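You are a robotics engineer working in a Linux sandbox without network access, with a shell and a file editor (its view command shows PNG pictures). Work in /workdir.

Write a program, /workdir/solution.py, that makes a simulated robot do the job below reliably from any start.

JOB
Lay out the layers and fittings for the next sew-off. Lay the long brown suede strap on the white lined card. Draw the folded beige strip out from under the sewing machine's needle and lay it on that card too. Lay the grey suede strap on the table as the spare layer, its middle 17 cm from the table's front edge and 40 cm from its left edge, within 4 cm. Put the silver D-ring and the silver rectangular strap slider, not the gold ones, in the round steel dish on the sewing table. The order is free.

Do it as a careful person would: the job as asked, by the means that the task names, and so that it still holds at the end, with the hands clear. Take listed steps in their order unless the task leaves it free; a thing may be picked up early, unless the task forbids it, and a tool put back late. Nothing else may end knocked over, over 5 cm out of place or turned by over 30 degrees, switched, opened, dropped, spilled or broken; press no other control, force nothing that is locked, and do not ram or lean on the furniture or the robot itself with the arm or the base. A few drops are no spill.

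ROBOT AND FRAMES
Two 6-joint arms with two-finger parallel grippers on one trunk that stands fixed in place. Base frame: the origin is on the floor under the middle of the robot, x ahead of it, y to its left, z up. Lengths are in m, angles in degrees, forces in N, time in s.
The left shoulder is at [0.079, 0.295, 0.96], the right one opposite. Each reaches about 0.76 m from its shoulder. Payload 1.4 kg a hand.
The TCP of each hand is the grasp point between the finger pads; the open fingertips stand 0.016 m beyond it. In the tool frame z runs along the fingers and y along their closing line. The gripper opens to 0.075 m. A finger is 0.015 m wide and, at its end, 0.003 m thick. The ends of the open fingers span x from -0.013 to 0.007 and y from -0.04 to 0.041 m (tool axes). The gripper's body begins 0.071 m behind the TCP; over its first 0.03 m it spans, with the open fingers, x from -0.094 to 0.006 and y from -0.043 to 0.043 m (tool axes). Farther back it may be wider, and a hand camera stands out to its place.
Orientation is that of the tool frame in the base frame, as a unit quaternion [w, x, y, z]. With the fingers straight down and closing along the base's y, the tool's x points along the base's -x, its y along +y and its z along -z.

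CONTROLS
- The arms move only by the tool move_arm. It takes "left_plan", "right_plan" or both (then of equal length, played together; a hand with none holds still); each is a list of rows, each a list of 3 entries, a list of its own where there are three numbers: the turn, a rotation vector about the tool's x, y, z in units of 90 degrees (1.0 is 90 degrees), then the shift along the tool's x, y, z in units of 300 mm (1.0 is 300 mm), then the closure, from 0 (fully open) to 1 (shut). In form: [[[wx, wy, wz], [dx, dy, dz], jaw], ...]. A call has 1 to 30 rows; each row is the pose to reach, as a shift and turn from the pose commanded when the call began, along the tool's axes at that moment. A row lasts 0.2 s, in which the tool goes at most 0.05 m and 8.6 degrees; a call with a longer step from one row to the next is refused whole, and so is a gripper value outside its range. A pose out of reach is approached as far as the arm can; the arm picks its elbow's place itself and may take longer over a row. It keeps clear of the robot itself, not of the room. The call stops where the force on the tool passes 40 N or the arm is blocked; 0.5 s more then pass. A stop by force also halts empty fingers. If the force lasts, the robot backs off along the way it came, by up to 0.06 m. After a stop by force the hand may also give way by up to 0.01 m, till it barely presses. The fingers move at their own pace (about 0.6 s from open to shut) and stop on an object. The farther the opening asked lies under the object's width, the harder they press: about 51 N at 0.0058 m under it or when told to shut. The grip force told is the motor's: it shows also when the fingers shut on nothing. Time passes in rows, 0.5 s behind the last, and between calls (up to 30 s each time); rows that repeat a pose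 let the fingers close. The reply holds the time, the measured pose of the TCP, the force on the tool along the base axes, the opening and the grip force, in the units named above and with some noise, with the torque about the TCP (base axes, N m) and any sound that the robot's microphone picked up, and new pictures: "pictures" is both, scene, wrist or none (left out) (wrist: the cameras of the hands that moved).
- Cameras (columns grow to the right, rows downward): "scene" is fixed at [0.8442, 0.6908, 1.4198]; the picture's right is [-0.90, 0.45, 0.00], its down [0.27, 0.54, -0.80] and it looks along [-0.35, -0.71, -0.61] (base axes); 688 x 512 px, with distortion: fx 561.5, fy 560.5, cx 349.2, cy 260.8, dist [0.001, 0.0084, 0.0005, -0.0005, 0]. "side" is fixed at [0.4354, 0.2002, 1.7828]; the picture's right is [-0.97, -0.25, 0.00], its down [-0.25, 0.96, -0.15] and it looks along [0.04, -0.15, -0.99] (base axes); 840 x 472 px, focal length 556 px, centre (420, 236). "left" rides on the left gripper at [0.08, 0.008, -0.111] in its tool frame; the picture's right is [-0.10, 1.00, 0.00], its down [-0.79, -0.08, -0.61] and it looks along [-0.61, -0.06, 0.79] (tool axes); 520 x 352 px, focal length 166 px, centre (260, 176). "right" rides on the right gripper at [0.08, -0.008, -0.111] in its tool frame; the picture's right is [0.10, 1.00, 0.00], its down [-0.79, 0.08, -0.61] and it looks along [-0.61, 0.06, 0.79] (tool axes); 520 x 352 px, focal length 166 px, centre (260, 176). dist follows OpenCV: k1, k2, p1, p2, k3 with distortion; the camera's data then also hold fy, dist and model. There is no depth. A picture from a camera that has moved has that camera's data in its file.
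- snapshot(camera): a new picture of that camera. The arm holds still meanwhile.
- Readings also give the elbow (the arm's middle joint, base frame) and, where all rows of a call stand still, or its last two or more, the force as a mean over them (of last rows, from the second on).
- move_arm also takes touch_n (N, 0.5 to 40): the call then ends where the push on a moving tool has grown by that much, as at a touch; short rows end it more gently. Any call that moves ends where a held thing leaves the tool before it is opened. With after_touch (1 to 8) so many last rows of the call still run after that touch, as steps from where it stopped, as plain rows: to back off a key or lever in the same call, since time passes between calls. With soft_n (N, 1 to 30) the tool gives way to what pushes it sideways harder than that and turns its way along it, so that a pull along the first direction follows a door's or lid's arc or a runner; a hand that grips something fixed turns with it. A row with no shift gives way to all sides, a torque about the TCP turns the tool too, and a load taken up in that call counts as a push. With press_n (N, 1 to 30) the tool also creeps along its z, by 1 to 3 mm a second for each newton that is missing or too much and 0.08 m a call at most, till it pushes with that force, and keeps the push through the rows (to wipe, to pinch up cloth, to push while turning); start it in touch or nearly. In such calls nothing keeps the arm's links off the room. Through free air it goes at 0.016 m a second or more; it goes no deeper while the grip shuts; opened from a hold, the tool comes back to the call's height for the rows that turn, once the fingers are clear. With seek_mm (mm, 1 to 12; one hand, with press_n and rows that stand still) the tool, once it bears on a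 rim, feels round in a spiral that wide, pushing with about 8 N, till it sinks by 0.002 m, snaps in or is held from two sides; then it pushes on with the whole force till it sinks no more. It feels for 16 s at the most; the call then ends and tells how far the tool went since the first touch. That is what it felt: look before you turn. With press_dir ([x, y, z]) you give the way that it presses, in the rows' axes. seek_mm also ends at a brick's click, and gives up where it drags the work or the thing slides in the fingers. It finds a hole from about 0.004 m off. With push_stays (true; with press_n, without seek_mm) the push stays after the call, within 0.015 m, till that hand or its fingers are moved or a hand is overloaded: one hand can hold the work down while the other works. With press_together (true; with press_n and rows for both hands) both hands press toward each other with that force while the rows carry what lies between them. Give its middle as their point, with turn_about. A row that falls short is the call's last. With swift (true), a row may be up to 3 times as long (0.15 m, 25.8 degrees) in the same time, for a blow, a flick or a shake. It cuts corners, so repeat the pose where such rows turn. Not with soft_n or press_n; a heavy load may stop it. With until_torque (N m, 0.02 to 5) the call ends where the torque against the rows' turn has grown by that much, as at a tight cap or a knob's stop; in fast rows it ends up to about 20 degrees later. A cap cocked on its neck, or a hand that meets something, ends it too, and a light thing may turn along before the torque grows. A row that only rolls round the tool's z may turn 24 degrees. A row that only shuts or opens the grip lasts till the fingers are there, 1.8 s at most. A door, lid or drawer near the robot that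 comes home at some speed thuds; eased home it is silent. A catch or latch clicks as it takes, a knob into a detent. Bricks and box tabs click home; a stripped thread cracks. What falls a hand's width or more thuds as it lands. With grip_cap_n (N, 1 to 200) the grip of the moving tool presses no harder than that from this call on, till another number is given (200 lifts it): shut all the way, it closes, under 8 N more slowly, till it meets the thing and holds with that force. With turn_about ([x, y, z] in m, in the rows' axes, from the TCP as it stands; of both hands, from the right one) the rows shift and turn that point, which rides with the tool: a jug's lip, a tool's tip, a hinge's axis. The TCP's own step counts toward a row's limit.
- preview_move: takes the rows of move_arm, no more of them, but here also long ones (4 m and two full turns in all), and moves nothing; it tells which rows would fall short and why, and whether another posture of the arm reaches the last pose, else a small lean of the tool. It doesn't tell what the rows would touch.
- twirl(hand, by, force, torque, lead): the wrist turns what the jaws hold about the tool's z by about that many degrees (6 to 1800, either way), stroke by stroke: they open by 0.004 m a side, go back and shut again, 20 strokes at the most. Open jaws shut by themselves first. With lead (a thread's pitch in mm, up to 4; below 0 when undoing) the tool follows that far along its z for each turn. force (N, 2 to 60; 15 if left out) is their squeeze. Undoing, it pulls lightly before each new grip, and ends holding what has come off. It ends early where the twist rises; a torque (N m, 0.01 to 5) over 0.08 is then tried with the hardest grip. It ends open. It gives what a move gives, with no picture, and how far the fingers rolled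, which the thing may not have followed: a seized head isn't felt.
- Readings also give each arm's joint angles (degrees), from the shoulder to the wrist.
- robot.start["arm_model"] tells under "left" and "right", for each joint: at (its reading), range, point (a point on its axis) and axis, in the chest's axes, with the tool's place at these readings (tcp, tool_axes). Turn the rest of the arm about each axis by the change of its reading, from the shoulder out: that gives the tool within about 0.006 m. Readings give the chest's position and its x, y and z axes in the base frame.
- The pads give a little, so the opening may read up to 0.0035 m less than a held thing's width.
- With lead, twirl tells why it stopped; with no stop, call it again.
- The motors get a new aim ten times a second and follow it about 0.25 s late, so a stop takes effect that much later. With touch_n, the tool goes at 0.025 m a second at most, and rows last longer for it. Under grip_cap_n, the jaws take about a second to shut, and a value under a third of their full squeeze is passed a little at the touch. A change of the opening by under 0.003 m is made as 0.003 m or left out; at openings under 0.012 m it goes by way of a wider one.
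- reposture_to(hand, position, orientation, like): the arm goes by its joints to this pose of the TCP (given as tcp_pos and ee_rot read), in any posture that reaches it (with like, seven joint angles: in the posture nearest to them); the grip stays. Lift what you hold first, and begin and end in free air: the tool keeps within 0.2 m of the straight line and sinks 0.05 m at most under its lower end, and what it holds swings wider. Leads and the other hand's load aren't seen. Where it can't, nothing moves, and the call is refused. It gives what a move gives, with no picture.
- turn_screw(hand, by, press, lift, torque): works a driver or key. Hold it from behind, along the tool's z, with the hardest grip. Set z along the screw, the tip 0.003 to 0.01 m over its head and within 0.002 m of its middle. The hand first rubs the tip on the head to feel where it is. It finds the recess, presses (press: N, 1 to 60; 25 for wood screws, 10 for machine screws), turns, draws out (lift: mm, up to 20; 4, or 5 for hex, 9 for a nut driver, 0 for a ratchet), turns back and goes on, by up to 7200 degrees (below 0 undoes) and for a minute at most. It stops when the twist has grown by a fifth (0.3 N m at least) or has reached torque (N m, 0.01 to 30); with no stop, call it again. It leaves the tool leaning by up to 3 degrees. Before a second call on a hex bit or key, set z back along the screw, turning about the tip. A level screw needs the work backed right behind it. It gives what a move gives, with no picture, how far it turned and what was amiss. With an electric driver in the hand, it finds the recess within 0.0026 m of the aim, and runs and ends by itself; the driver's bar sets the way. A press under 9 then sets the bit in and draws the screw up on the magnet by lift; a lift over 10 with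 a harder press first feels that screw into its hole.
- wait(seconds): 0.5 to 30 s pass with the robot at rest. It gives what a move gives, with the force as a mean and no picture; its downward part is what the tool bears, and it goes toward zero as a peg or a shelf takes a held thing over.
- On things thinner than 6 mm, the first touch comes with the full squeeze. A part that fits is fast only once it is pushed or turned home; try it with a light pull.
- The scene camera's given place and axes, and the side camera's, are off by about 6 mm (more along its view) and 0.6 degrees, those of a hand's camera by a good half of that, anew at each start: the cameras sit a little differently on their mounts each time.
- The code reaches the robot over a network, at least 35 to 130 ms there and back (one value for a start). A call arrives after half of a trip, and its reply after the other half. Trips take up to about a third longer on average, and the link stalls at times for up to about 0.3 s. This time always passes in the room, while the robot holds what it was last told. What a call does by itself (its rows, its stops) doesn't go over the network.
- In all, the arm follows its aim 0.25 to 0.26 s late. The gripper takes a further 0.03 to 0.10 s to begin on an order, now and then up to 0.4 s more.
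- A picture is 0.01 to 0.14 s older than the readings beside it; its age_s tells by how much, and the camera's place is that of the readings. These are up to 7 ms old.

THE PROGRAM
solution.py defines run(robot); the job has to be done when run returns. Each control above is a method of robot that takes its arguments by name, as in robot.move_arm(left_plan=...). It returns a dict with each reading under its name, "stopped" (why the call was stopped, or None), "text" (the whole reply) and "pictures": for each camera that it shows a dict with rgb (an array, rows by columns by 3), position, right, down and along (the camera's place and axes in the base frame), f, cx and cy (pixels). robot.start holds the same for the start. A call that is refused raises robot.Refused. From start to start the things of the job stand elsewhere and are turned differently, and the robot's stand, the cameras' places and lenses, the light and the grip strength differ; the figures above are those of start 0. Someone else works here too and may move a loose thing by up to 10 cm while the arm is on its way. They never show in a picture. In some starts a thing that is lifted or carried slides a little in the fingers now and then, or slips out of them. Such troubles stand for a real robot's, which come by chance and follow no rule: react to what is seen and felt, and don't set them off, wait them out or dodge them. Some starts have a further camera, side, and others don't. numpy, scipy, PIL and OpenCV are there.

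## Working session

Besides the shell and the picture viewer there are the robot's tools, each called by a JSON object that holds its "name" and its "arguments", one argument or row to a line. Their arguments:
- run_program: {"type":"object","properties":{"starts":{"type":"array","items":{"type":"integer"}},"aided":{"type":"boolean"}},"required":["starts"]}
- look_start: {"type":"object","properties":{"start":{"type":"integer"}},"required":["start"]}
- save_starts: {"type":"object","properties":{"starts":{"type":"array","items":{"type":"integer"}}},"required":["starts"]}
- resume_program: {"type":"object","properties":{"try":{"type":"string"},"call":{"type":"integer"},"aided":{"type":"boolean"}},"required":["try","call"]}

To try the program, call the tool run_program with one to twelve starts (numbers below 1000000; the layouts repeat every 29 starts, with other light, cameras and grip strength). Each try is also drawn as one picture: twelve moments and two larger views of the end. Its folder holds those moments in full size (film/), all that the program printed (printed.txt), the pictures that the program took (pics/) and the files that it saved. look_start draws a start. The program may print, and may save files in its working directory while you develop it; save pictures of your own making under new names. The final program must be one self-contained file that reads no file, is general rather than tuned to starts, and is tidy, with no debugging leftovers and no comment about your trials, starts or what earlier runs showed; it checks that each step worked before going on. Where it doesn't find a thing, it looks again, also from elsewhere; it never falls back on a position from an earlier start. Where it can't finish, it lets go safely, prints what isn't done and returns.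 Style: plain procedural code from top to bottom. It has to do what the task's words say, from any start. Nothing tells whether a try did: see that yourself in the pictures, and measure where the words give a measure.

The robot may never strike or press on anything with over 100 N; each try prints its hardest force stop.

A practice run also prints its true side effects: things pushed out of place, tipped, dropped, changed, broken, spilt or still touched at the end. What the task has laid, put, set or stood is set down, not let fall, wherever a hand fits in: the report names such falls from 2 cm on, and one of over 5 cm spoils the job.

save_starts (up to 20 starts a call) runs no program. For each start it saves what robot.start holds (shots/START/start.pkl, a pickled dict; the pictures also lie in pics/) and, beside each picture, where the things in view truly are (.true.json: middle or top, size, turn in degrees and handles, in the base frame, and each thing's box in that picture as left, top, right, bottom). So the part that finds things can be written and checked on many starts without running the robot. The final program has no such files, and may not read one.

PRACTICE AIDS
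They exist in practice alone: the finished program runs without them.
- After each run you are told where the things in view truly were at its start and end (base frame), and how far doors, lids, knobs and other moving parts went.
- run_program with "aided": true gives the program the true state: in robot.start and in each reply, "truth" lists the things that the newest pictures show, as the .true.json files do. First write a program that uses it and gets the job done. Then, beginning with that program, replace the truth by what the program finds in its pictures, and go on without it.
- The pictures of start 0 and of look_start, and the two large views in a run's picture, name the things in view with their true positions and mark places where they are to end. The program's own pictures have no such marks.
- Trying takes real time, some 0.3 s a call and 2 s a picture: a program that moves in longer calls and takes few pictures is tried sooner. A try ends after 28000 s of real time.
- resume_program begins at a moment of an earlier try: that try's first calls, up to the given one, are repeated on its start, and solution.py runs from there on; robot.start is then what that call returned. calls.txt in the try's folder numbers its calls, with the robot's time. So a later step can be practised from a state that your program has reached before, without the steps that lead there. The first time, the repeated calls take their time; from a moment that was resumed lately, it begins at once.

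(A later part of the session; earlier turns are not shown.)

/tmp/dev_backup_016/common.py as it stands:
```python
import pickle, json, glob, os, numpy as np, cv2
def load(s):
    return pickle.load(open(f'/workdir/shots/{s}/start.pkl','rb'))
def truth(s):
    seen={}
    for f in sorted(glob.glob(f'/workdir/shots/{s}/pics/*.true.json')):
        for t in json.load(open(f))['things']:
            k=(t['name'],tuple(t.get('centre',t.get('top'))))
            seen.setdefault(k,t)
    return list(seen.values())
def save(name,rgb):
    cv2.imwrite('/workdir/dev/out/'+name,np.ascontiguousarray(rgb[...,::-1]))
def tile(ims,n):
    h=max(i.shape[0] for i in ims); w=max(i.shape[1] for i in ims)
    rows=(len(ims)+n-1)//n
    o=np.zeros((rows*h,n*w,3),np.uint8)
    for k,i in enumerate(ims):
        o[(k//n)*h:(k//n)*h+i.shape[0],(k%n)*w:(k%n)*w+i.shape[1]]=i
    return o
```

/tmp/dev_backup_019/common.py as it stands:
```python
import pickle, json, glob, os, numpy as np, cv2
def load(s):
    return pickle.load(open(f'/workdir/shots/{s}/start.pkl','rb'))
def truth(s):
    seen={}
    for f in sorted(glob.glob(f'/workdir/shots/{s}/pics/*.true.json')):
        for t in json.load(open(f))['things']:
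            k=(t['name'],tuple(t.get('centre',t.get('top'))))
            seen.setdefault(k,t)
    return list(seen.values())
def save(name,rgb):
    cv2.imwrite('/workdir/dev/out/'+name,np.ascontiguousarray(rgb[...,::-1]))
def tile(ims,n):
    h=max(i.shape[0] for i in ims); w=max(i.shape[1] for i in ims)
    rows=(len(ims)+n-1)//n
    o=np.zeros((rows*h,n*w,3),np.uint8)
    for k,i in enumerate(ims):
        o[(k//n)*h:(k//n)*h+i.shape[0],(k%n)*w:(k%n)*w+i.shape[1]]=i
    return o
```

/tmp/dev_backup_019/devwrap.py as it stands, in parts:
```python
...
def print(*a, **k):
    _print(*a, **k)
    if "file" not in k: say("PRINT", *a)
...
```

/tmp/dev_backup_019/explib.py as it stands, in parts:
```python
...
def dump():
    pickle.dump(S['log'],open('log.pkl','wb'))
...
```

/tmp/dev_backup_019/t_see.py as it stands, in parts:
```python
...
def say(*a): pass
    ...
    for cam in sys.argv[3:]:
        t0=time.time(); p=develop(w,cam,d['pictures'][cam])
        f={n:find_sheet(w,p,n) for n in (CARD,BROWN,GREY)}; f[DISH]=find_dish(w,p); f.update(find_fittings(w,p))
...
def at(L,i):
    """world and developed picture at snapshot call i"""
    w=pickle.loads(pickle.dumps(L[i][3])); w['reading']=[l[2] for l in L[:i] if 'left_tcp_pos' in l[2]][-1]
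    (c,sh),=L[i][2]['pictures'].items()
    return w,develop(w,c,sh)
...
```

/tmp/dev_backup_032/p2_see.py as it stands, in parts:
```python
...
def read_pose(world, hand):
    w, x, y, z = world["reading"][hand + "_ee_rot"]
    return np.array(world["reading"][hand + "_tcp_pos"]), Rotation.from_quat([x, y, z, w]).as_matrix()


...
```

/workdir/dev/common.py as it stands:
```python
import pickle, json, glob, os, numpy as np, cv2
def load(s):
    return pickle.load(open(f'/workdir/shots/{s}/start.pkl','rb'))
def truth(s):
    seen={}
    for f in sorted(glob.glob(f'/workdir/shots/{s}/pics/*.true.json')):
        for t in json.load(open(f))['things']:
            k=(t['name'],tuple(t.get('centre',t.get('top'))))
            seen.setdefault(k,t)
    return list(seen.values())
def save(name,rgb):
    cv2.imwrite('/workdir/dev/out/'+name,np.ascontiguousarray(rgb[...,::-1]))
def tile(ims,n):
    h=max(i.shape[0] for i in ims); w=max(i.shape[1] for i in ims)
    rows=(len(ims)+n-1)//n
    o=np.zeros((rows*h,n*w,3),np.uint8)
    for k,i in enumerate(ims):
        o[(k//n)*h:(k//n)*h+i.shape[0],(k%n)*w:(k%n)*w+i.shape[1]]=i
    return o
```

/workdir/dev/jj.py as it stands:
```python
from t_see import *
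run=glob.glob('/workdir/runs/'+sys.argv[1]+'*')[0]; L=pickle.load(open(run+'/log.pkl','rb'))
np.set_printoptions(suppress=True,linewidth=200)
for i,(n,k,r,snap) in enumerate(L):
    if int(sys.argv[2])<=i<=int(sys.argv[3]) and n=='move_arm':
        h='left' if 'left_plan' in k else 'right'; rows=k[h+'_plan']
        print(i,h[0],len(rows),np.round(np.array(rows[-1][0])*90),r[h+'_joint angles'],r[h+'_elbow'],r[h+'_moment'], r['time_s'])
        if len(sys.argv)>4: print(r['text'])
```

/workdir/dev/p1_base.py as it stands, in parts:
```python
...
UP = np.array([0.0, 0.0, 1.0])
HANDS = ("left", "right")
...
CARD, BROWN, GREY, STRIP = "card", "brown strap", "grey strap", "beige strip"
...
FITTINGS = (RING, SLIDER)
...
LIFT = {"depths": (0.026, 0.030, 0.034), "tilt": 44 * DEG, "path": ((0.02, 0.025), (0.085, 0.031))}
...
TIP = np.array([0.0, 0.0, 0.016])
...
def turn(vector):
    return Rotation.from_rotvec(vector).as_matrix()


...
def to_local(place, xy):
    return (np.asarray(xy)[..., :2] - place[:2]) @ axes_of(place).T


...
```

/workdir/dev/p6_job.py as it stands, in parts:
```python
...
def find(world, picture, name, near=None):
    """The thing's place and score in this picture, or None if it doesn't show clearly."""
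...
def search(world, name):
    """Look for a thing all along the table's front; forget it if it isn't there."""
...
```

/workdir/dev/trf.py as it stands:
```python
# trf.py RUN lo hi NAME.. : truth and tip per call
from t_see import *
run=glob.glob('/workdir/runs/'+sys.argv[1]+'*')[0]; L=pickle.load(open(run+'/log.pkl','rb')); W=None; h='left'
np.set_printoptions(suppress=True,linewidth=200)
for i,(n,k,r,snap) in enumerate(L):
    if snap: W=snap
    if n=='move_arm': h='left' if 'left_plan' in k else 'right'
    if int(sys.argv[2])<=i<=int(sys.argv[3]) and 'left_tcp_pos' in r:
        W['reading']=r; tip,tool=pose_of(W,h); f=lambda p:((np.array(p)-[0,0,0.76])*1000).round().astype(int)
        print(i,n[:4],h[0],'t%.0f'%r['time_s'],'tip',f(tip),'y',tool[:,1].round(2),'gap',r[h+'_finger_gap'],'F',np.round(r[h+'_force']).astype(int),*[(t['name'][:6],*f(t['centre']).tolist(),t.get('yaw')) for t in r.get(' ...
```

```bash
cd /workdir/dev
cat > press.py <<'E'
# press.py RUNS : command-vs-actual at the end of each touch-down, and slide on closing
from t_see import *
import re
rows=[]
for run in [r for p in sys.argv[1:] for r in sorted(glob.glob('/workdir/runs/'+p+'*'))]:
    L=pickle.load(open(run+'/log.pkl','rb')); T=open(run+'/say.txt').read().split('\n')
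    cmd={h:read_pose({'reading':L[0][2]},h) for h in HANDS}; hist={}
    for i,(n,k,r,s) in enumerate(L):
        if n=='move_arm':
            h='left' if 'left_plan' in k else 'right'; w,d,_=k[h+'_plan'][-1]; p,R=cmd[h]
            cmd[h]=(p+R@np.array(d)*0.3,R@turn(np.array(w)*np.pi/2))
            if r['stopped'] or 'out of reach' in r['text']: cmd[h]=read_pose({'reading':r},h)
            p,R=read_pose({'reading':r},h); hist[i+1]=(p+R@TIP,cmd[h][0]+cmd[h][1]@TIP,R,r[h+'_force'],r[h+'_finger_gap'])
    name=None
    for j,l in enumerate(T):
        m=re.match(r'\d+ pinch (.*) (left|right) cost \S+ tilt (\S+) offset (\S+)',l)
        if m: name=m.group(1); tilt=int(m.group(3)); kind='DRAW' if name==STRIP and float(m.group(4))<-0.045 else 'LIFT' if name==STRIP else 'fit' if name in FITTINGS else 'strap'
        m=re.match(r'(\d+) touch \[(.*)\] (\d+) (\S+)',l)
        if m and int(m.group(1)) in hist:
            i=int(m.group(1)); a,c,R,F,_=hist[i]; pinch=' gap ' in T[j+1] or 'STOP' in T[j+1]
            ahead=np.append(R[[1,0],1]*[1,-1],0); side=np.cross(UP,ahead); M=np.array([ahead,side,UP])
            sl=M@(hist[i+1][0]-a) if pinch and i+1 in hist else np.zeros(3)
            rows.append((kind+('' if pinch else ' lay'),run[14:17]+run[-4:],tilt,float(m.group(2).split()[2])*1000,M@(a-c)*1000,sl*1000,F[2],hist.get(i+1,hist[i])[4]*1000))
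pickle.dump(rows,open('/tmp/press.pkl','wb'))
for kind in ('fit','strap','DRAW','LIFT','fit lay','strap lay','LIFT lay'):
    B=[r for r in rows if r[0]==kind]; q=lambda v:np.percentile(v,[0,5,25,50,75,95,100]).round().astype(int)
    print(kind,len(B),'h',q([r[3] for r in B]),'press',q([r[4][2] for r in B]),'ahead-of-cmd',q([r[4][0] for r in B]),'slide',q([r[5][0] for r in B]),'rise',q([r[5][2] for r in B]))
for r in rows:
    if r[0]=='fit' and (abs(r[5][0])>3.5 or r[4][2]<-2) or r[0]=='DRAW' and r[4][2]<0: print(r[0],r[1],'tilt',r[2],'h%.0f'%r[3],'act-cmd',r[4].round(),'slide',r[5].round(),'Fz',r[6],'gap',round(r[7],1))
E
python3 press.py 025 027 031 032 033
```

```text
fit 99 h [-5 -2  0  2  3  6  7] press [-9  8 11 13 16 21 41] ahead-of-cmd [-5 -2  0  2  4  7 26] slide [-2 -1  0  0  1  5 10] rise [-1 -1  0  0  0  1 19]
strap 94 h [1 2 2 3 4 6 8] press [ 4 11 14 16 17 19 21] ahead-of-cmd [-8 -6 -1  1  5  8  9] slide [ 0  1  2  3  5 10 22] rise [-1  0  0  0  1  2 11]
DRAW 46 h [-13  -3   1   2   4   7   8] press [-14   7  15  18  21  32  38] ahead-of-cmd [-2  0  4  5  7 12 17] slide [-1  0  0  0  1  2  7] rise [-1 -1  0  0  0  4 21]
LIFT 49 h [-20  -8  -3  -2   0   6   8] press [-20 -12   3   5  10  23  30] ahead-of-cmd [-5 -3 -1  0  2  7 17] slide [-8 -1  1  2  5  9 16] rise [-15  -1   0  11  14  15  16]
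fit lay 91 h [-7 -4 -1  1  2  5  8] press [ 1  6 10 12 14 18 34] ahead-of-cmd [-3 -1  0  2  3  6 12] slide [0 0 0 0 0 0 0] rise [0 0 0 0 0 0 0]
strap lay 93 h [0 1 2 3 4 6 8] press [ 7 11 14 18 19 24 28] ahead-of-cmd [-2 -1  3  5  8 11 18] slide [0 0 0 0 0 0 0] rise [0 0 0 0 0 0 0]
LIFT lay 45 h [-4 -2  2  5  6  9 10] press [ 7 10 13 15 23 40 46] ahead-of-cmd [-1  1  4  6 10 19 25] slide [0 0 0 0 0 0 0] rise [0 0 0 0 0 0 0]
fit 025t198 tilt 10 h0 act-cmd [-4. -2.  1.] slide [4. 1. 0.] Fz 1.4 gap 29.8
fit 025t205 tilt 25 h5 act-cmd [ 4. -1. 20.] slide [4. 2. 0.] Fz 8.2 gap 34.8
fit 027t212 tilt 14 h3 act-cmd [-5. -8. 18.] slide [4. 5. 0.] Fz 6.0 gap 29.7
fit 031t215 tilt 25 h7 act-cmd [-1. -2. 16.] slide [5. 5. 0.] Fz 4.8 gap 24.0
fit 031t215 tilt 14 h5 act-cmd [-4.  1. 15.] slide [ 5.  1. -0.] Fz 5.1 gap 34.8
fit 031t217 tilt 5 h4 act-cmd [11.  7. 41.] slide [5. 2. 2.] Fz 12.3 gap 0.0
fit 031t217 tilt 5 h3 act-cmd [11.  1. 32.] slide [ 5.  1. 14.] Fz 8.9 gap 5.8
fit 031t217 tilt 29 h4 act-cmd [ 2. -2. 14.] slide [ 4.  2. -0.] Fz 3.7 gap 29.8
fit 031t218 tilt 29 h4 act-cmd [-1. -5. 21.] slide [ 4.  2. -0.] Fz 5.6 gap 29.8
fit 032t217 tilt 29 h2 act-cmd [-1. -1. 13.] slide [4. 1. 0.] Fz 4.7 gap 29.8
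fit 033t228 tilt 25 h1 act-cmd [-2.  1.  9.] slide [ 4. -1.  1.] Fz 3.7 gap 24.0
fit 033t236 tilt 20 h6 act-cmd [ 1.  1. 16.] slide [9. 1. 1.] Fz 13.8 gap 0.0
DRAW 033t236 tilt 70 h-13 act-cmd [-2.  1. -8.] slide [ 7. -1. 21.] Fz -2.4 gap 34.3
fit 033t237 tilt 0 h5 act-cmd [26. 23. 20.] slide [10. 18. 16.] Fz 12.9 gap 6.4
fit 033t237 tilt 0 h5 act-cmd [  4. -15.  35.] slide [ 7. 29. 16.] Fz 26.2 gap 7.0
fit 033t237 tilt -5 h2 act-cmd [  5. -11.  -9.] slide [0. 1. 0.] Fz 3.8 gap 29.7
DRAW 033t237 tilt 64 h6 act-cmd [  9. -15. -14.] slide [ 6.  2. 10.] Fz 2.3 gap 3.8
```

```bash
cd /workdir/dev; python3 jj.py 033_start236 174 200 | cut -c1-220; python3 - <<'E'
import pickle,numpy as np
R=pickle.load(open('/tmp/press.pkl','rb'))
for r in R:
    if r[0]=='LIFT' and (r[4][2]<0 or r[3]>1.5): print(r[1],'tilt',r[2],'h%.0f'%r[3],'act-cmd',r[4].round(),'slide',r[5].round(),'Fz',r[6],'gap',round(r[7],1))
E
```

```text
174 l 22 [ 31. -59.  45.] [29.6, 55.3, 0.0, 81.9, -25.2, 103.3, 2.7] [0.2659, 0.183, 1.11] [0.04, 0.08, 0.05] 300.2
175 l 2 [0 0 0] [29.6, 55.3, 0.0, 81.8, -25.2, 103.2, 2.7] [0.2659, 0.183, 1.11] [0.01, -0.01, 0.02] 301.3
176 l 29 [ 0. -0. -0.] [25.5, 86.7, 0.0, 17.5, 5.9, 99.1, 1.2] [0.3161, 0.178, 0.9748] [-0.07, -0.08, 0.04] 307.7
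177 l 2 [0. 1. 1.] [25.3, 88.3, 0.0, 16.9, 6.5, 98.8, 0.5] [0.317, 0.1789, 0.9677] [-0.11, -0.01, 0.02] 308.6
178 l 1 [-0. -0. -0.] [25.3, 87.9, 0.0, 17.2, 6.9, 98.8, 0.6] [0.317, 0.179, 0.97] [-0.06, -0.15, 0.03] 309.4
179 l 1 [-0. -1. -0.] [25.2, 88.5, 0.0, 16.2, 6.0, 98.8, 0.6] [0.317, 0.179, 0.9672] [-0.01, -0.08, 0.02] 310.2
180 l 1 [ 0.  1. -0.] [25.2, 90.3, 0.0, 17.0, 5.4, 98.7, 0.9] [0.3169, 0.1791, 0.9581] [0.05, 0.1, -0.05] 311.0
181 l 2 [0 0 0] [25.2, 88.6, 0.0, 18.5, 2.7, 98.7, 0.9] [0.317, 0.1789, 0.9671] [0.02, 0.09, 0.0] 313.9
182 l 23 [-0. -1.  0.] [26.5, 70.2, 0.0, 52.5, -9.6, 99.9, 1.0] [0.3, 0.18, 1.0488] [0.1, 0.08, -0.07] 319.1
183 l 13 [-0.  0.  0.] [29.4, 57.0, 0.0, 79.1, -22.9, 102.6, 2.1] [0.2698, 0.181, 1.104] [0.02, 0.08, -0.07] 322.3
184 l 6 [ 0. -0. -0.] [28.7, 61.4, 0.0, 70.9, -21.0, 102.2, 2.1] [0.281, 0.179, 1.0862] [-0.02, -0.05, 0.01] 324.0
185 l 1 [0. 0. 0.] [28.2, 61.8, 0.0, 70.7, -20.8, 101.4, 2.0] [0.2829, 0.1809, 1.0849] [-0.06, -0.01, 0.03] 324.8
186 l 2 [0 0 0] [28.2, 61.8, 0.0, 70.7, -20.8, 101.5, 1.9] [0.282, 0.18, 1.0853] [-0.05, -0.03, 0.02] 326.0
187 l 2 [-0. -0. -0.] [28.2, 61.7, 0.0, 70.4, -19.6, 101.4, 1.9] [0.282, 0.1809, 1.085] [0.01, -0.05, 0.0] 326.9
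188 l 2 [-0. -1. -0.] [28.3, 60.9, 0.0, 70.4, -19.4, 101.8, 1.9] [0.2809, 0.1809, 1.0881] [-0.04, -0.06, 0.01] 327.9
189 l 1 [ 0. -0.  0.] [28.3, 60.7, 0.0, 70.4, -19.5, 101.7, 1.9] [0.2801, 0.1811, 1.0891] [-0.05, -0.04, -0.03] 328.7
190 l 6 [-4. 11. -2.] [28.7, 65.0, 0.0, 51.0, 5.9, 105.0, 6.6] [0.2879, 0.1761, 1.072] [-0.02, -0.08, -0.1] 331.6
191 l 7 [ 0. -0. -0.] [28.0, 74.1, 0.0, 35.4, 12.3, 104.8, 6.5] [0.302, 0.1712, 1.0321] [-0.06, -0.06, 0.03] 333.6
192 l 1 [0. 1. 0.] [27.9, 74.5, 0.0, 35.4, 12.5, 104.8, 6.5] [0.3031, 0.1722, 1.031] [0.02, -0.05, 0.0] 334.4
193 l 1 [0. 0. 0.] [27.8, 74.7, 0.0, 35.6, 12.3, 104.3, 6.4] [0.3031, 0.1721, 1.03] [-0.03, 0.07, 0.08] 335.1
194 l 1 [-0. -0. -0.] [27.8, 74.9, 0.0, 36.0, 11.6, 104.3, 6.4] [0.3029, 0.1719, 1.0292] [0.04, 0.08, 0.03] 335.9
195 l 1 [-0. -0.  0.] [27.7, 74.8, 0.0, 37.9, 8.1, 104.5, 6.0] [0.3029, 0.1719, 1.0292] [0.01, 0.07, 0.01] 336.6
196 l 1 [-0.  2.  0.] [27.7, 75.0, 0.0, 37.2, 9.4, 104.5, 6.0] [0.3032, 0.172, 1.028] [0.03, 0.02, 0.03] 337.4
197 l 1 [-0.  1. -0.] [27.7, 75.4, 0.0, 36.0, 10.7, 104.6, 6.4] [0.3041, 0.1719, 1.0271] [0.03, -0.07, -0.06] 338.2
198 l 1 [0. 0. 0.] [27.8, 75.3, 0.0, 36.5, 10.0, 104.5, 6.4] [0.3041, 0.1719, 1.0271] [0.07, -0.16, -0.02] 339.2
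199 l 2 [0 0 0] [28.2, 76.2, 0.0, 35.9, 12.3, 104.0, 6.9] [0.3041, 0.17, 1.0231] [-0.03, -0.02, 0.06] 341.0
025t201 tilt 40 h-6 act-cmd [ -4.  -0. -10.] slide [ 5.  3. 15.] Fz -0.4 gap 4.8
025t204 tilt 40 h-20 act-cmd [ -4.  -0. -14.] slide [ 5.  3. 16.] Fz -0.8 gap 5.1
027t187 tilt 59 h6 act-cmd [ 7.  3. 15.] slide [-1. -0.  1.] Fz 2.2 gap 6.5
027t215 tilt 29 h8 act-cmd [17.  6. 30.] slide [10.  0.  8.] Fz 5.6 gap 3.5
031t215 tilt 44 h-14 act-cmd [ -3.  -1. -11.] slide [ 2. -0.  3.] Fz -1.7 gap 4.1
031t216 tilt 59 h6 act-cmd [ 7.  2. 25.] slide [ 5.  1. 14.] Fz 2.6 gap 0.8
031t217 tilt 40 h4 act-cmd [-5. -0. 20.] slide [16.  6. 13.] Fz 8.4 gap 0.6
031t219 tilt 48 h-6 act-cmd [-1. -0. -3.] slide [1. 1. 3.] Fz -0.1 gap 4.6
031t222 tilt 46 h-8 act-cmd [-2.  0. -2.] slide [ 1.  3. 11.] Fz 1.7 gap 4.9
032t224 tilt 51 h-6 act-cmd [-2.  1. -3.] slide [ 4.  3. 15.] Fz 0.7 gap 5.9
033t228 tilt 50 h2 act-cmd [-2. -2.  5.] slide [ 1. -5.  9.] Fz 1.7 gap 3.2
033t232 tilt 44 h-2 act-cmd [-2.  1. -4.] slide [ 5.  2. 14.] Fz 0.9 gap 6.2
033t233 tilt 51 h-3 act-cmd [-3. -1. -5.] slide [ 2. -3. 13.] Fz 0.0 gap 4.6
033t236 tilt 59 h5 act-cmd [12. -1. 28.] slide [ -8.  -5. -15.] Fz 3.7 gap 0.0
033t237 tilt 44 h6 act-cmd [  7. -11. -20.] slide [ 0. -0.  0.] Fz -1.0 gap 0.0
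033t237 tilt 46 h3 act-cmd [  6. -13. -15.] slide [1. 0. 0.] Fz 0.8 gap 0.0
```

```bash
cd /workdir/dev; cat > t_held.py <<'E'
# where the fitting sits between the fingers: truth relative to the tips, frame offset taken from the same thing's survey place
from t_see import *
import re
ims=[]
for run in [r for p in sys.argv[1:] for r in sorted(glob.glob('/workdir/runs/'+p+'*'))]:
    L=pickle.load(open(run+'/log.pkl','rb')); T=open(run+'/say.txt').read()
    for m in re.finditer(r'pinch D-ring (left|right) cost \S+ tilt (\S+) offset \S+\n\d+ touch \[(.*)\].*\n\d+ gap (\S+).*\n(?:.*find.*\n)*(\d+) lay cost',T):
        i=int(m.group(5))
        while L[i][0]!='snapshot' or m.group(1) not in L[i][2]['pictures']: i+=1
        p=L[i][2]['pictures'][m.group(1)]; im=np.clip(p['rgb'][150:210,220:300]*1.5,0,255).astype(np.uint8)
        im=cv2.resize(im,None,fx=2,fy=2,interpolation=cv2.INTER_CUBIC); cv2.putText(im,'%s t%s h%.0f'%(run[-3:],m.group(2),float(m.group(3).split()[2])*1000),(3,12),0,0.45,(255,255,0),1)
        ims.append((int(m.group(2)),im))
ims.sort(key=lambda a:a[0]); save('a.png',tile([a[1] for a in ims],8))
E
python3 t_held.py 025 027 031 032 033
```

```text
(no output)
```

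View /workdir/dev/out/a.png

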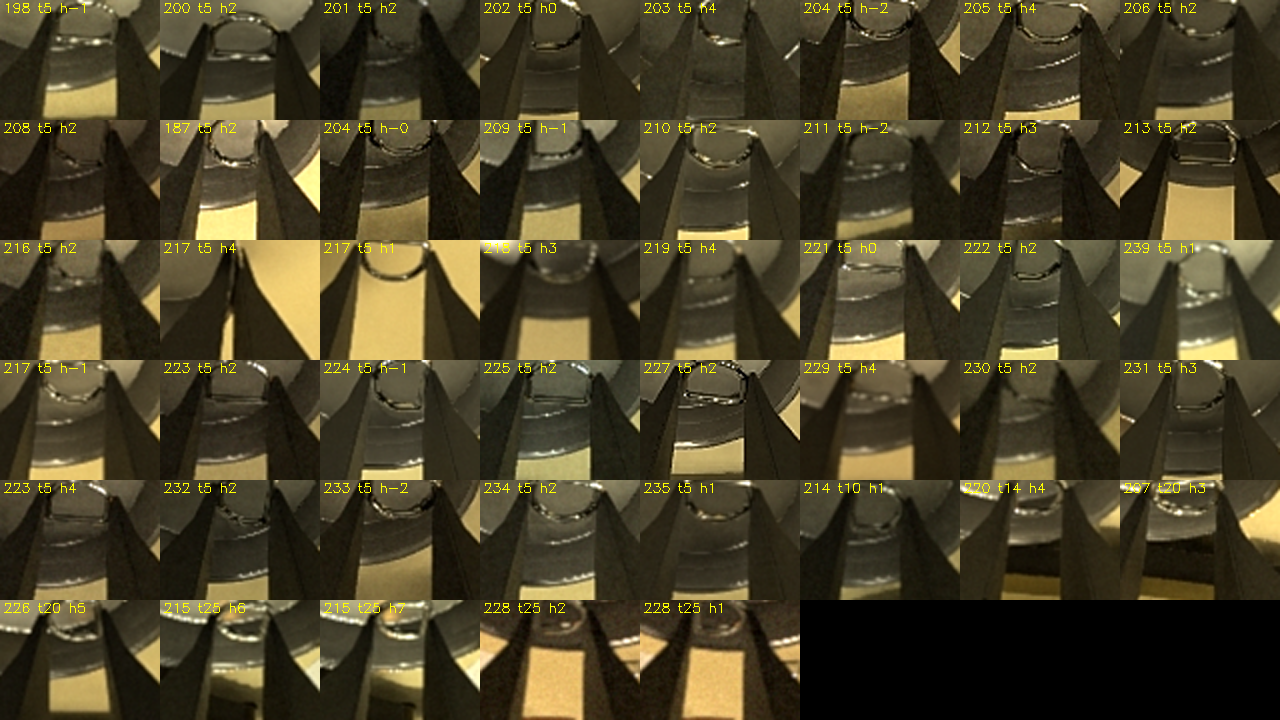

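```bash
cd /workdir/dev; grep -n -A7 '===== beige' ../runs/031_start217/say.txt | head -12 | cut -c1-140; a=$(grep -m1 '===== beige' ../runs/031_start217/say.txt | cut -d' ' -f1); python3 trf.py 031_start217 $((a+6)) $((a+27)) folded | cut -c1-130; cat ../runs/0{25,27,31,32,33}*/say.txt | grep 'in dish' | sed 's/.*, \([0-9.]*\))$/\1/' | sort -n | grep '^0' | awk '{a[NR]=$1} END{print NR; for(i=1;i<=40;i++) printf "%s ", a[i]; print ""; print a[int(NR/2)]}'
```

```text
87:246 ===== beige strip
88-246 pinch beige strip right cost 0.6 tilt 66 offset -0.051
89-254 touch [0.0013 0.     0.0025] 2 0.006
90-255 gap 0.0384 4.1 [0.0027 0.0009 0.0025]
91-259 drawn 0.0029 [-0.07    0.0013  0.0054]
92-263 pinch beige strip right cost 1.1 tilt 54 offset -0.029
93-269 touch [ 0.0004 -0.0017 -0.0031] 0 -0.002
94-270 gap 0.0 37.8 [ 0.0002  0.0026 -0.0038]
--
97:275 ===== beige strip
98-287 strip end [ 0.7336 -0.085  -0.0056] 0.1466936915048338 [ 0.36  -0.708]
99-291   find left beige strip (array([ 0.512,  0.634, -0.006]), -0.55)
252 move r t415 tip [750 -45  69] y [-0.08  1.   -0.  ] gap 0.0618 F [-4 -2  3] ('folded', 802, -50, 70, None) 
253 move r t416 tip [751 -45  68] y [-0.08  1.    0.  ] gap 0.0618 F [5 3 2] ('folded', 802, -50, 70, None) 
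254 move r t419 tip [753 -44  68] y [-0.08  1.    0.01] gap 0.0384 F [1 0 2] ('folded', 802, -48, 71, None) 
255 move r t421 tip [716 -46  71] y [-0.08  1.   -0.01] gap 0.0384 F [ 9  4 -3] ('folded', 767, -53, 69, None) 
256 move r t425 tip [660 -44  81] y [-0.08  1.    0.01] gap 0.0205 F [ 9  5 -2] ('folded', 705, -42, 75, None) 
257 move r t427 tip [682 -40  79] y [-0.08  1.    0.01] gap 0.0029 F [-9 -4  2] ('folded', 722, -25, 81, None) 
258 move r t428 tip [683 -43  74] y [-0.09  1.   -0.  ] gap 0.0029 F [-9 -3  2] ('folded', 720, -26, 80, None) 
259 move r t429 tip [682 -44  72] y [-0.08  1.   -0.  ] gap 0.0624 F [-6 -3  2] ('folded', 728, -34, 70, None) 
260 move r t430 tip [680 -43  71] y [-0.08  1.   -0.  ] gap 0.0624 F [ 5  3 -2] ('folded', 727, -34, 70, None) 
261 move r t431 tip [682 -44  80] y [-0.08  1.   -0.  ] gap 0.0624 F [ 1  1 -3] ('folded', 727, -34, 70, None) 
262 move r t432 tip [683 -44  84] y [-0.08  1.    0.  ] gap 0.0624 F [ 6  3 -1] ('folded', 727, -34, 70, None) 
263 move r t435 tip [682 -42  89] y [-0.  1.  0.] gap 0.0624 F [-8 -5  0] ('folded', 727, -34, 70, None) 
264 move r t436 tip [701 -40  80] y [0.01 1.   0.01] gap 0.0624 F [-14  -8   0] ('folded', 727, -34, 70, None) 
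265 move r t437 tip [703 -46  74] y [0.01 1.   0.01] gap 0.0624 F [-15  -8   1] ('folded', 727, -34, 70, None) 
266 move r t438 tip [703 -43  71] y [ 0.  1. -0.] gap 0.0624 F [5 3 0] ('folded', 727, -34, 70, None) 
267 move r t440 tip [701 -45  62] y [ 0.    1.   -0.01] gap 0.0624 F [-8 -5  0] ('folded', 667, -39, 13, None) 
268 move r t440 tip [702 -46  57] y [ 0.01  1.   -0.  ] gap 0.0624 F [13  7  1] ('folded', 661, -39, 10, None) 
269 move r t442 tip [702 -41  57] y [-0.    1.    0.01] gap 0.0 F [2 1 0] ('folded', 661, -39, 10, None) 
270 wait r t444 tip [702 -41  57] y [-0.    1.    0.01] gap 0.0 F [2 1 0] ('folded', 661, -39, 10, None) 
271 move r t445 tip [702 -42  56] y [-0.  1.  0.] gap 0.055 F [2 2 0] ('folded', 661, -39, 10, None) 
272 move r t447 tip [651 -45  79] y [ 0.    1.   -0.01] gap 0.055 F [ 7  3 -1] ('folded', 661, -39, 10, None) 
273 move r t452 tip [ 303 -463  241] y [0.66 0.75 0.04] gap 0.055 F [-5  4 -4] ('folded', 661, -39, 10, None) 
206
0.32 0.34 0.38 0.38 0.38 0.38 0.39 0.39 0.39 0.4 0.4 0.4 0.43 0.44 0.45 0.5 0.5 0.5 0.51 0.52 0.52 0.54 0.55 0.55 0.55 0.56 0.58 0.58 0.58 0.58 0.59 0.59 0.59 0.59 0.6 0.6 0.6 0.6 0.6 0.61 
0.69
```

```bash
cd /workdir/dev; cat > t_lift.py <<'E'
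from t_see import *
import re
out=[]
for run in [r for p in sys.argv[1:] for r in sorted(glob.glob('/workdir/runs/'+p+'*'))]:
    L=pickle.load(open(run+'/log.pkl','rb')); T=open(run+'/say.txt').read()
    m=re.search(r'(\d+) gap (\S+).*\n(\d+) drawn (\S+).*\n(\d+) pinch beige strip (\w+)',T)
    if not m: continue
    W=[l[3] for l in L[:int(m.group(5))] if l[3]][-1]; h=m.group(6)
    def st(i):
        for l in L[i::-1]:
            for t in l[2].get('truth') or []:
                if t['name']=='folded suede strip': return np.array(t['centre']),np.mean(t['own_corners'],0)
    c0,e0=st(int(m.group(1))-4); c,e=st(int(m.group(5))-1); f=lambda p:to_local(np.array([*c0[:2],np.arctan2(*(e0-c0)[1::-1])]),p)*1000
    c,e=f(c),f(e); p=c-(e-c)*0.55
    out.append('%s %s gap %4.1f>%4.1f mid %3.0f,%3.0f end y%3.0f pinch y%3.0f'%(run[14:17]+run[-4:],h[0],float(m.group(2))*1000,float(m.group(4))*1000,*c,e[1],p[1]))
for i in range(0,len(out),3): print(' | '.join(out[i:i+3]))
E
python3 t_lift.py 025 027 031 032 033
```

```text
025t198 r gap 36.5>36.2 mid -68,  2 end y  3 pinch y  1 | 025t200 l gap 36.7>36.4 mid -70, -3 end y -4 pinch y -3 | 025t201 r gap 37.6>37.6 mid -71,  3 end y  2 pinch y  3
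025t202 r gap 36.5>36.2 mid -70,  2 end y -1 pinch y  3 | 025t203 r gap 36.7>16.8 mid -70,  1 end y -0 pinch y  1 | 025t204 r gap 36.6>32.7 mid -68,  5 end y  1 pinch y  7
025t205 r gap 36.5>36.0 mid -71,  7 end y  5 pinch y  7 | 025t206 r gap 36.5>36.0 mid -71,  1 end y  0 pinch y  1 | 025t207 l gap 36.2>36.2 mid -71, -3 end y -3 pinch y -3
025t208 r gap 36.5>36.1 mid -69, -1 end y  0 pinch y -2 | 027t187 r gap 29.6>26.2 mid -73,  0 end y -7 pinch y  4 | 027t204 r gap 36.9>36.3 mid -68,  4 end y -1 pinch y  6
027t209 r gap 38.4>35.2 mid -70,  4 end y  0 pinch y  5 | 027t210 l gap 36.9>36.4 mid -71, -0 end y -2 pinch y  1 | 027t211 r gap 37.8>13.9 mid -69,  6 end y  1 pinch y  8
027t212 r gap 36.7>36.3 mid -73,  1 end y -0 pinch y  1 | 027t215 l gap 37.0>36.5 mid -69, -3 end y -4 pinch y -2 | 027t220 r gap 37.0>36.3 mid -74, -1 end y -0 pinch y -2
031t213 r gap 38.4>35.2 mid -71,  2 end y  2 pinch y  2 | 031t214 r gap 36.4>36.0 mid -70,  3 end y -1 pinch y  5 | 031t215 l gap 37.0>36.5 mid -69, -4 end y -5 pinch y -3
031t216 r gap 34.2>34.2 mid -70, -1 end y -2 pinch y -1 | 031t217 r gap 38.4> 2.9 mid -75, 16 end y 17 pinch y 15 | 031t218 r gap 36.9>36.6 mid -70,  2 end y -1 pinch y  3
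031t219 r gap 38.3>35.3 mid -73, -0 end y  0 pinch y -1 | 031t221 r gap 38.3>35.1 mid -71,  3 end y -2 pinch y  5 | 031t222 r gap 36.8>36.2 mid -69,  2 end y  2 pinch y  2
031t239 l gap 36.7>36.2 mid -71, -2 end y -0 pinch y -3 | 032t217 r gap 38.4>38.1 mid -71,  4 end y  2 pinch y  5 | 032t223 r gap 36.8>36.2 mid -71,  2 end y  2 pinch y  2
032t224 r gap 37.0>36.5 mid -72,  2 end y -0 pinch y  3 | 032t225 r gap 38.4>34.6 mid -71,  1 end y  0 pinch y  1 | 032t226 l gap 34.6>34.3 mid -70,  1 end y  2 pinch y  0
032t227 r gap 36.3>36.1 mid -69,  2 end y  2 pinch y  1 | 032t228 l gap 37.1>36.6 mid -71, -2 end y -5 pinch y -1 | 032t229 l gap 36.7>36.3 mid -70, -0 end y -3 pinch y  1
032t230 r gap 36.8>36.4 mid -70,  3 end y -3 pinch y  6 | 032t231 r gap 36.6>36.2 mid -72,  2 end y  2 pinch y  1 | 033t223 l gap 37.2>36.8 mid -70, -1 end y  1 pinch y -2
033t228 l gap 36.9>36.4 mid -70, -1 end y -3 pinch y -0 | 033t232 r gap 36.7>13.6 mid -71, -0 end y -5 pinch y  2 | 033t233 l gap 36.7>36.2 mid -70, -2 end y -3 pinch y -2
033t234 r gap 38.4>19.2 mid -70,  5 end y -1 pinch y  8 | 033t235 r gap 36.7>36.0 mid -72,  1 end y -3 pinch y  3 | 033t236 l gap 34.3>34.2 mid -71,  4 end y  4 pinch y  3
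033t237 r gap  3.8> 0.6 mid -68,  3 end y  3 pinch y  3
```

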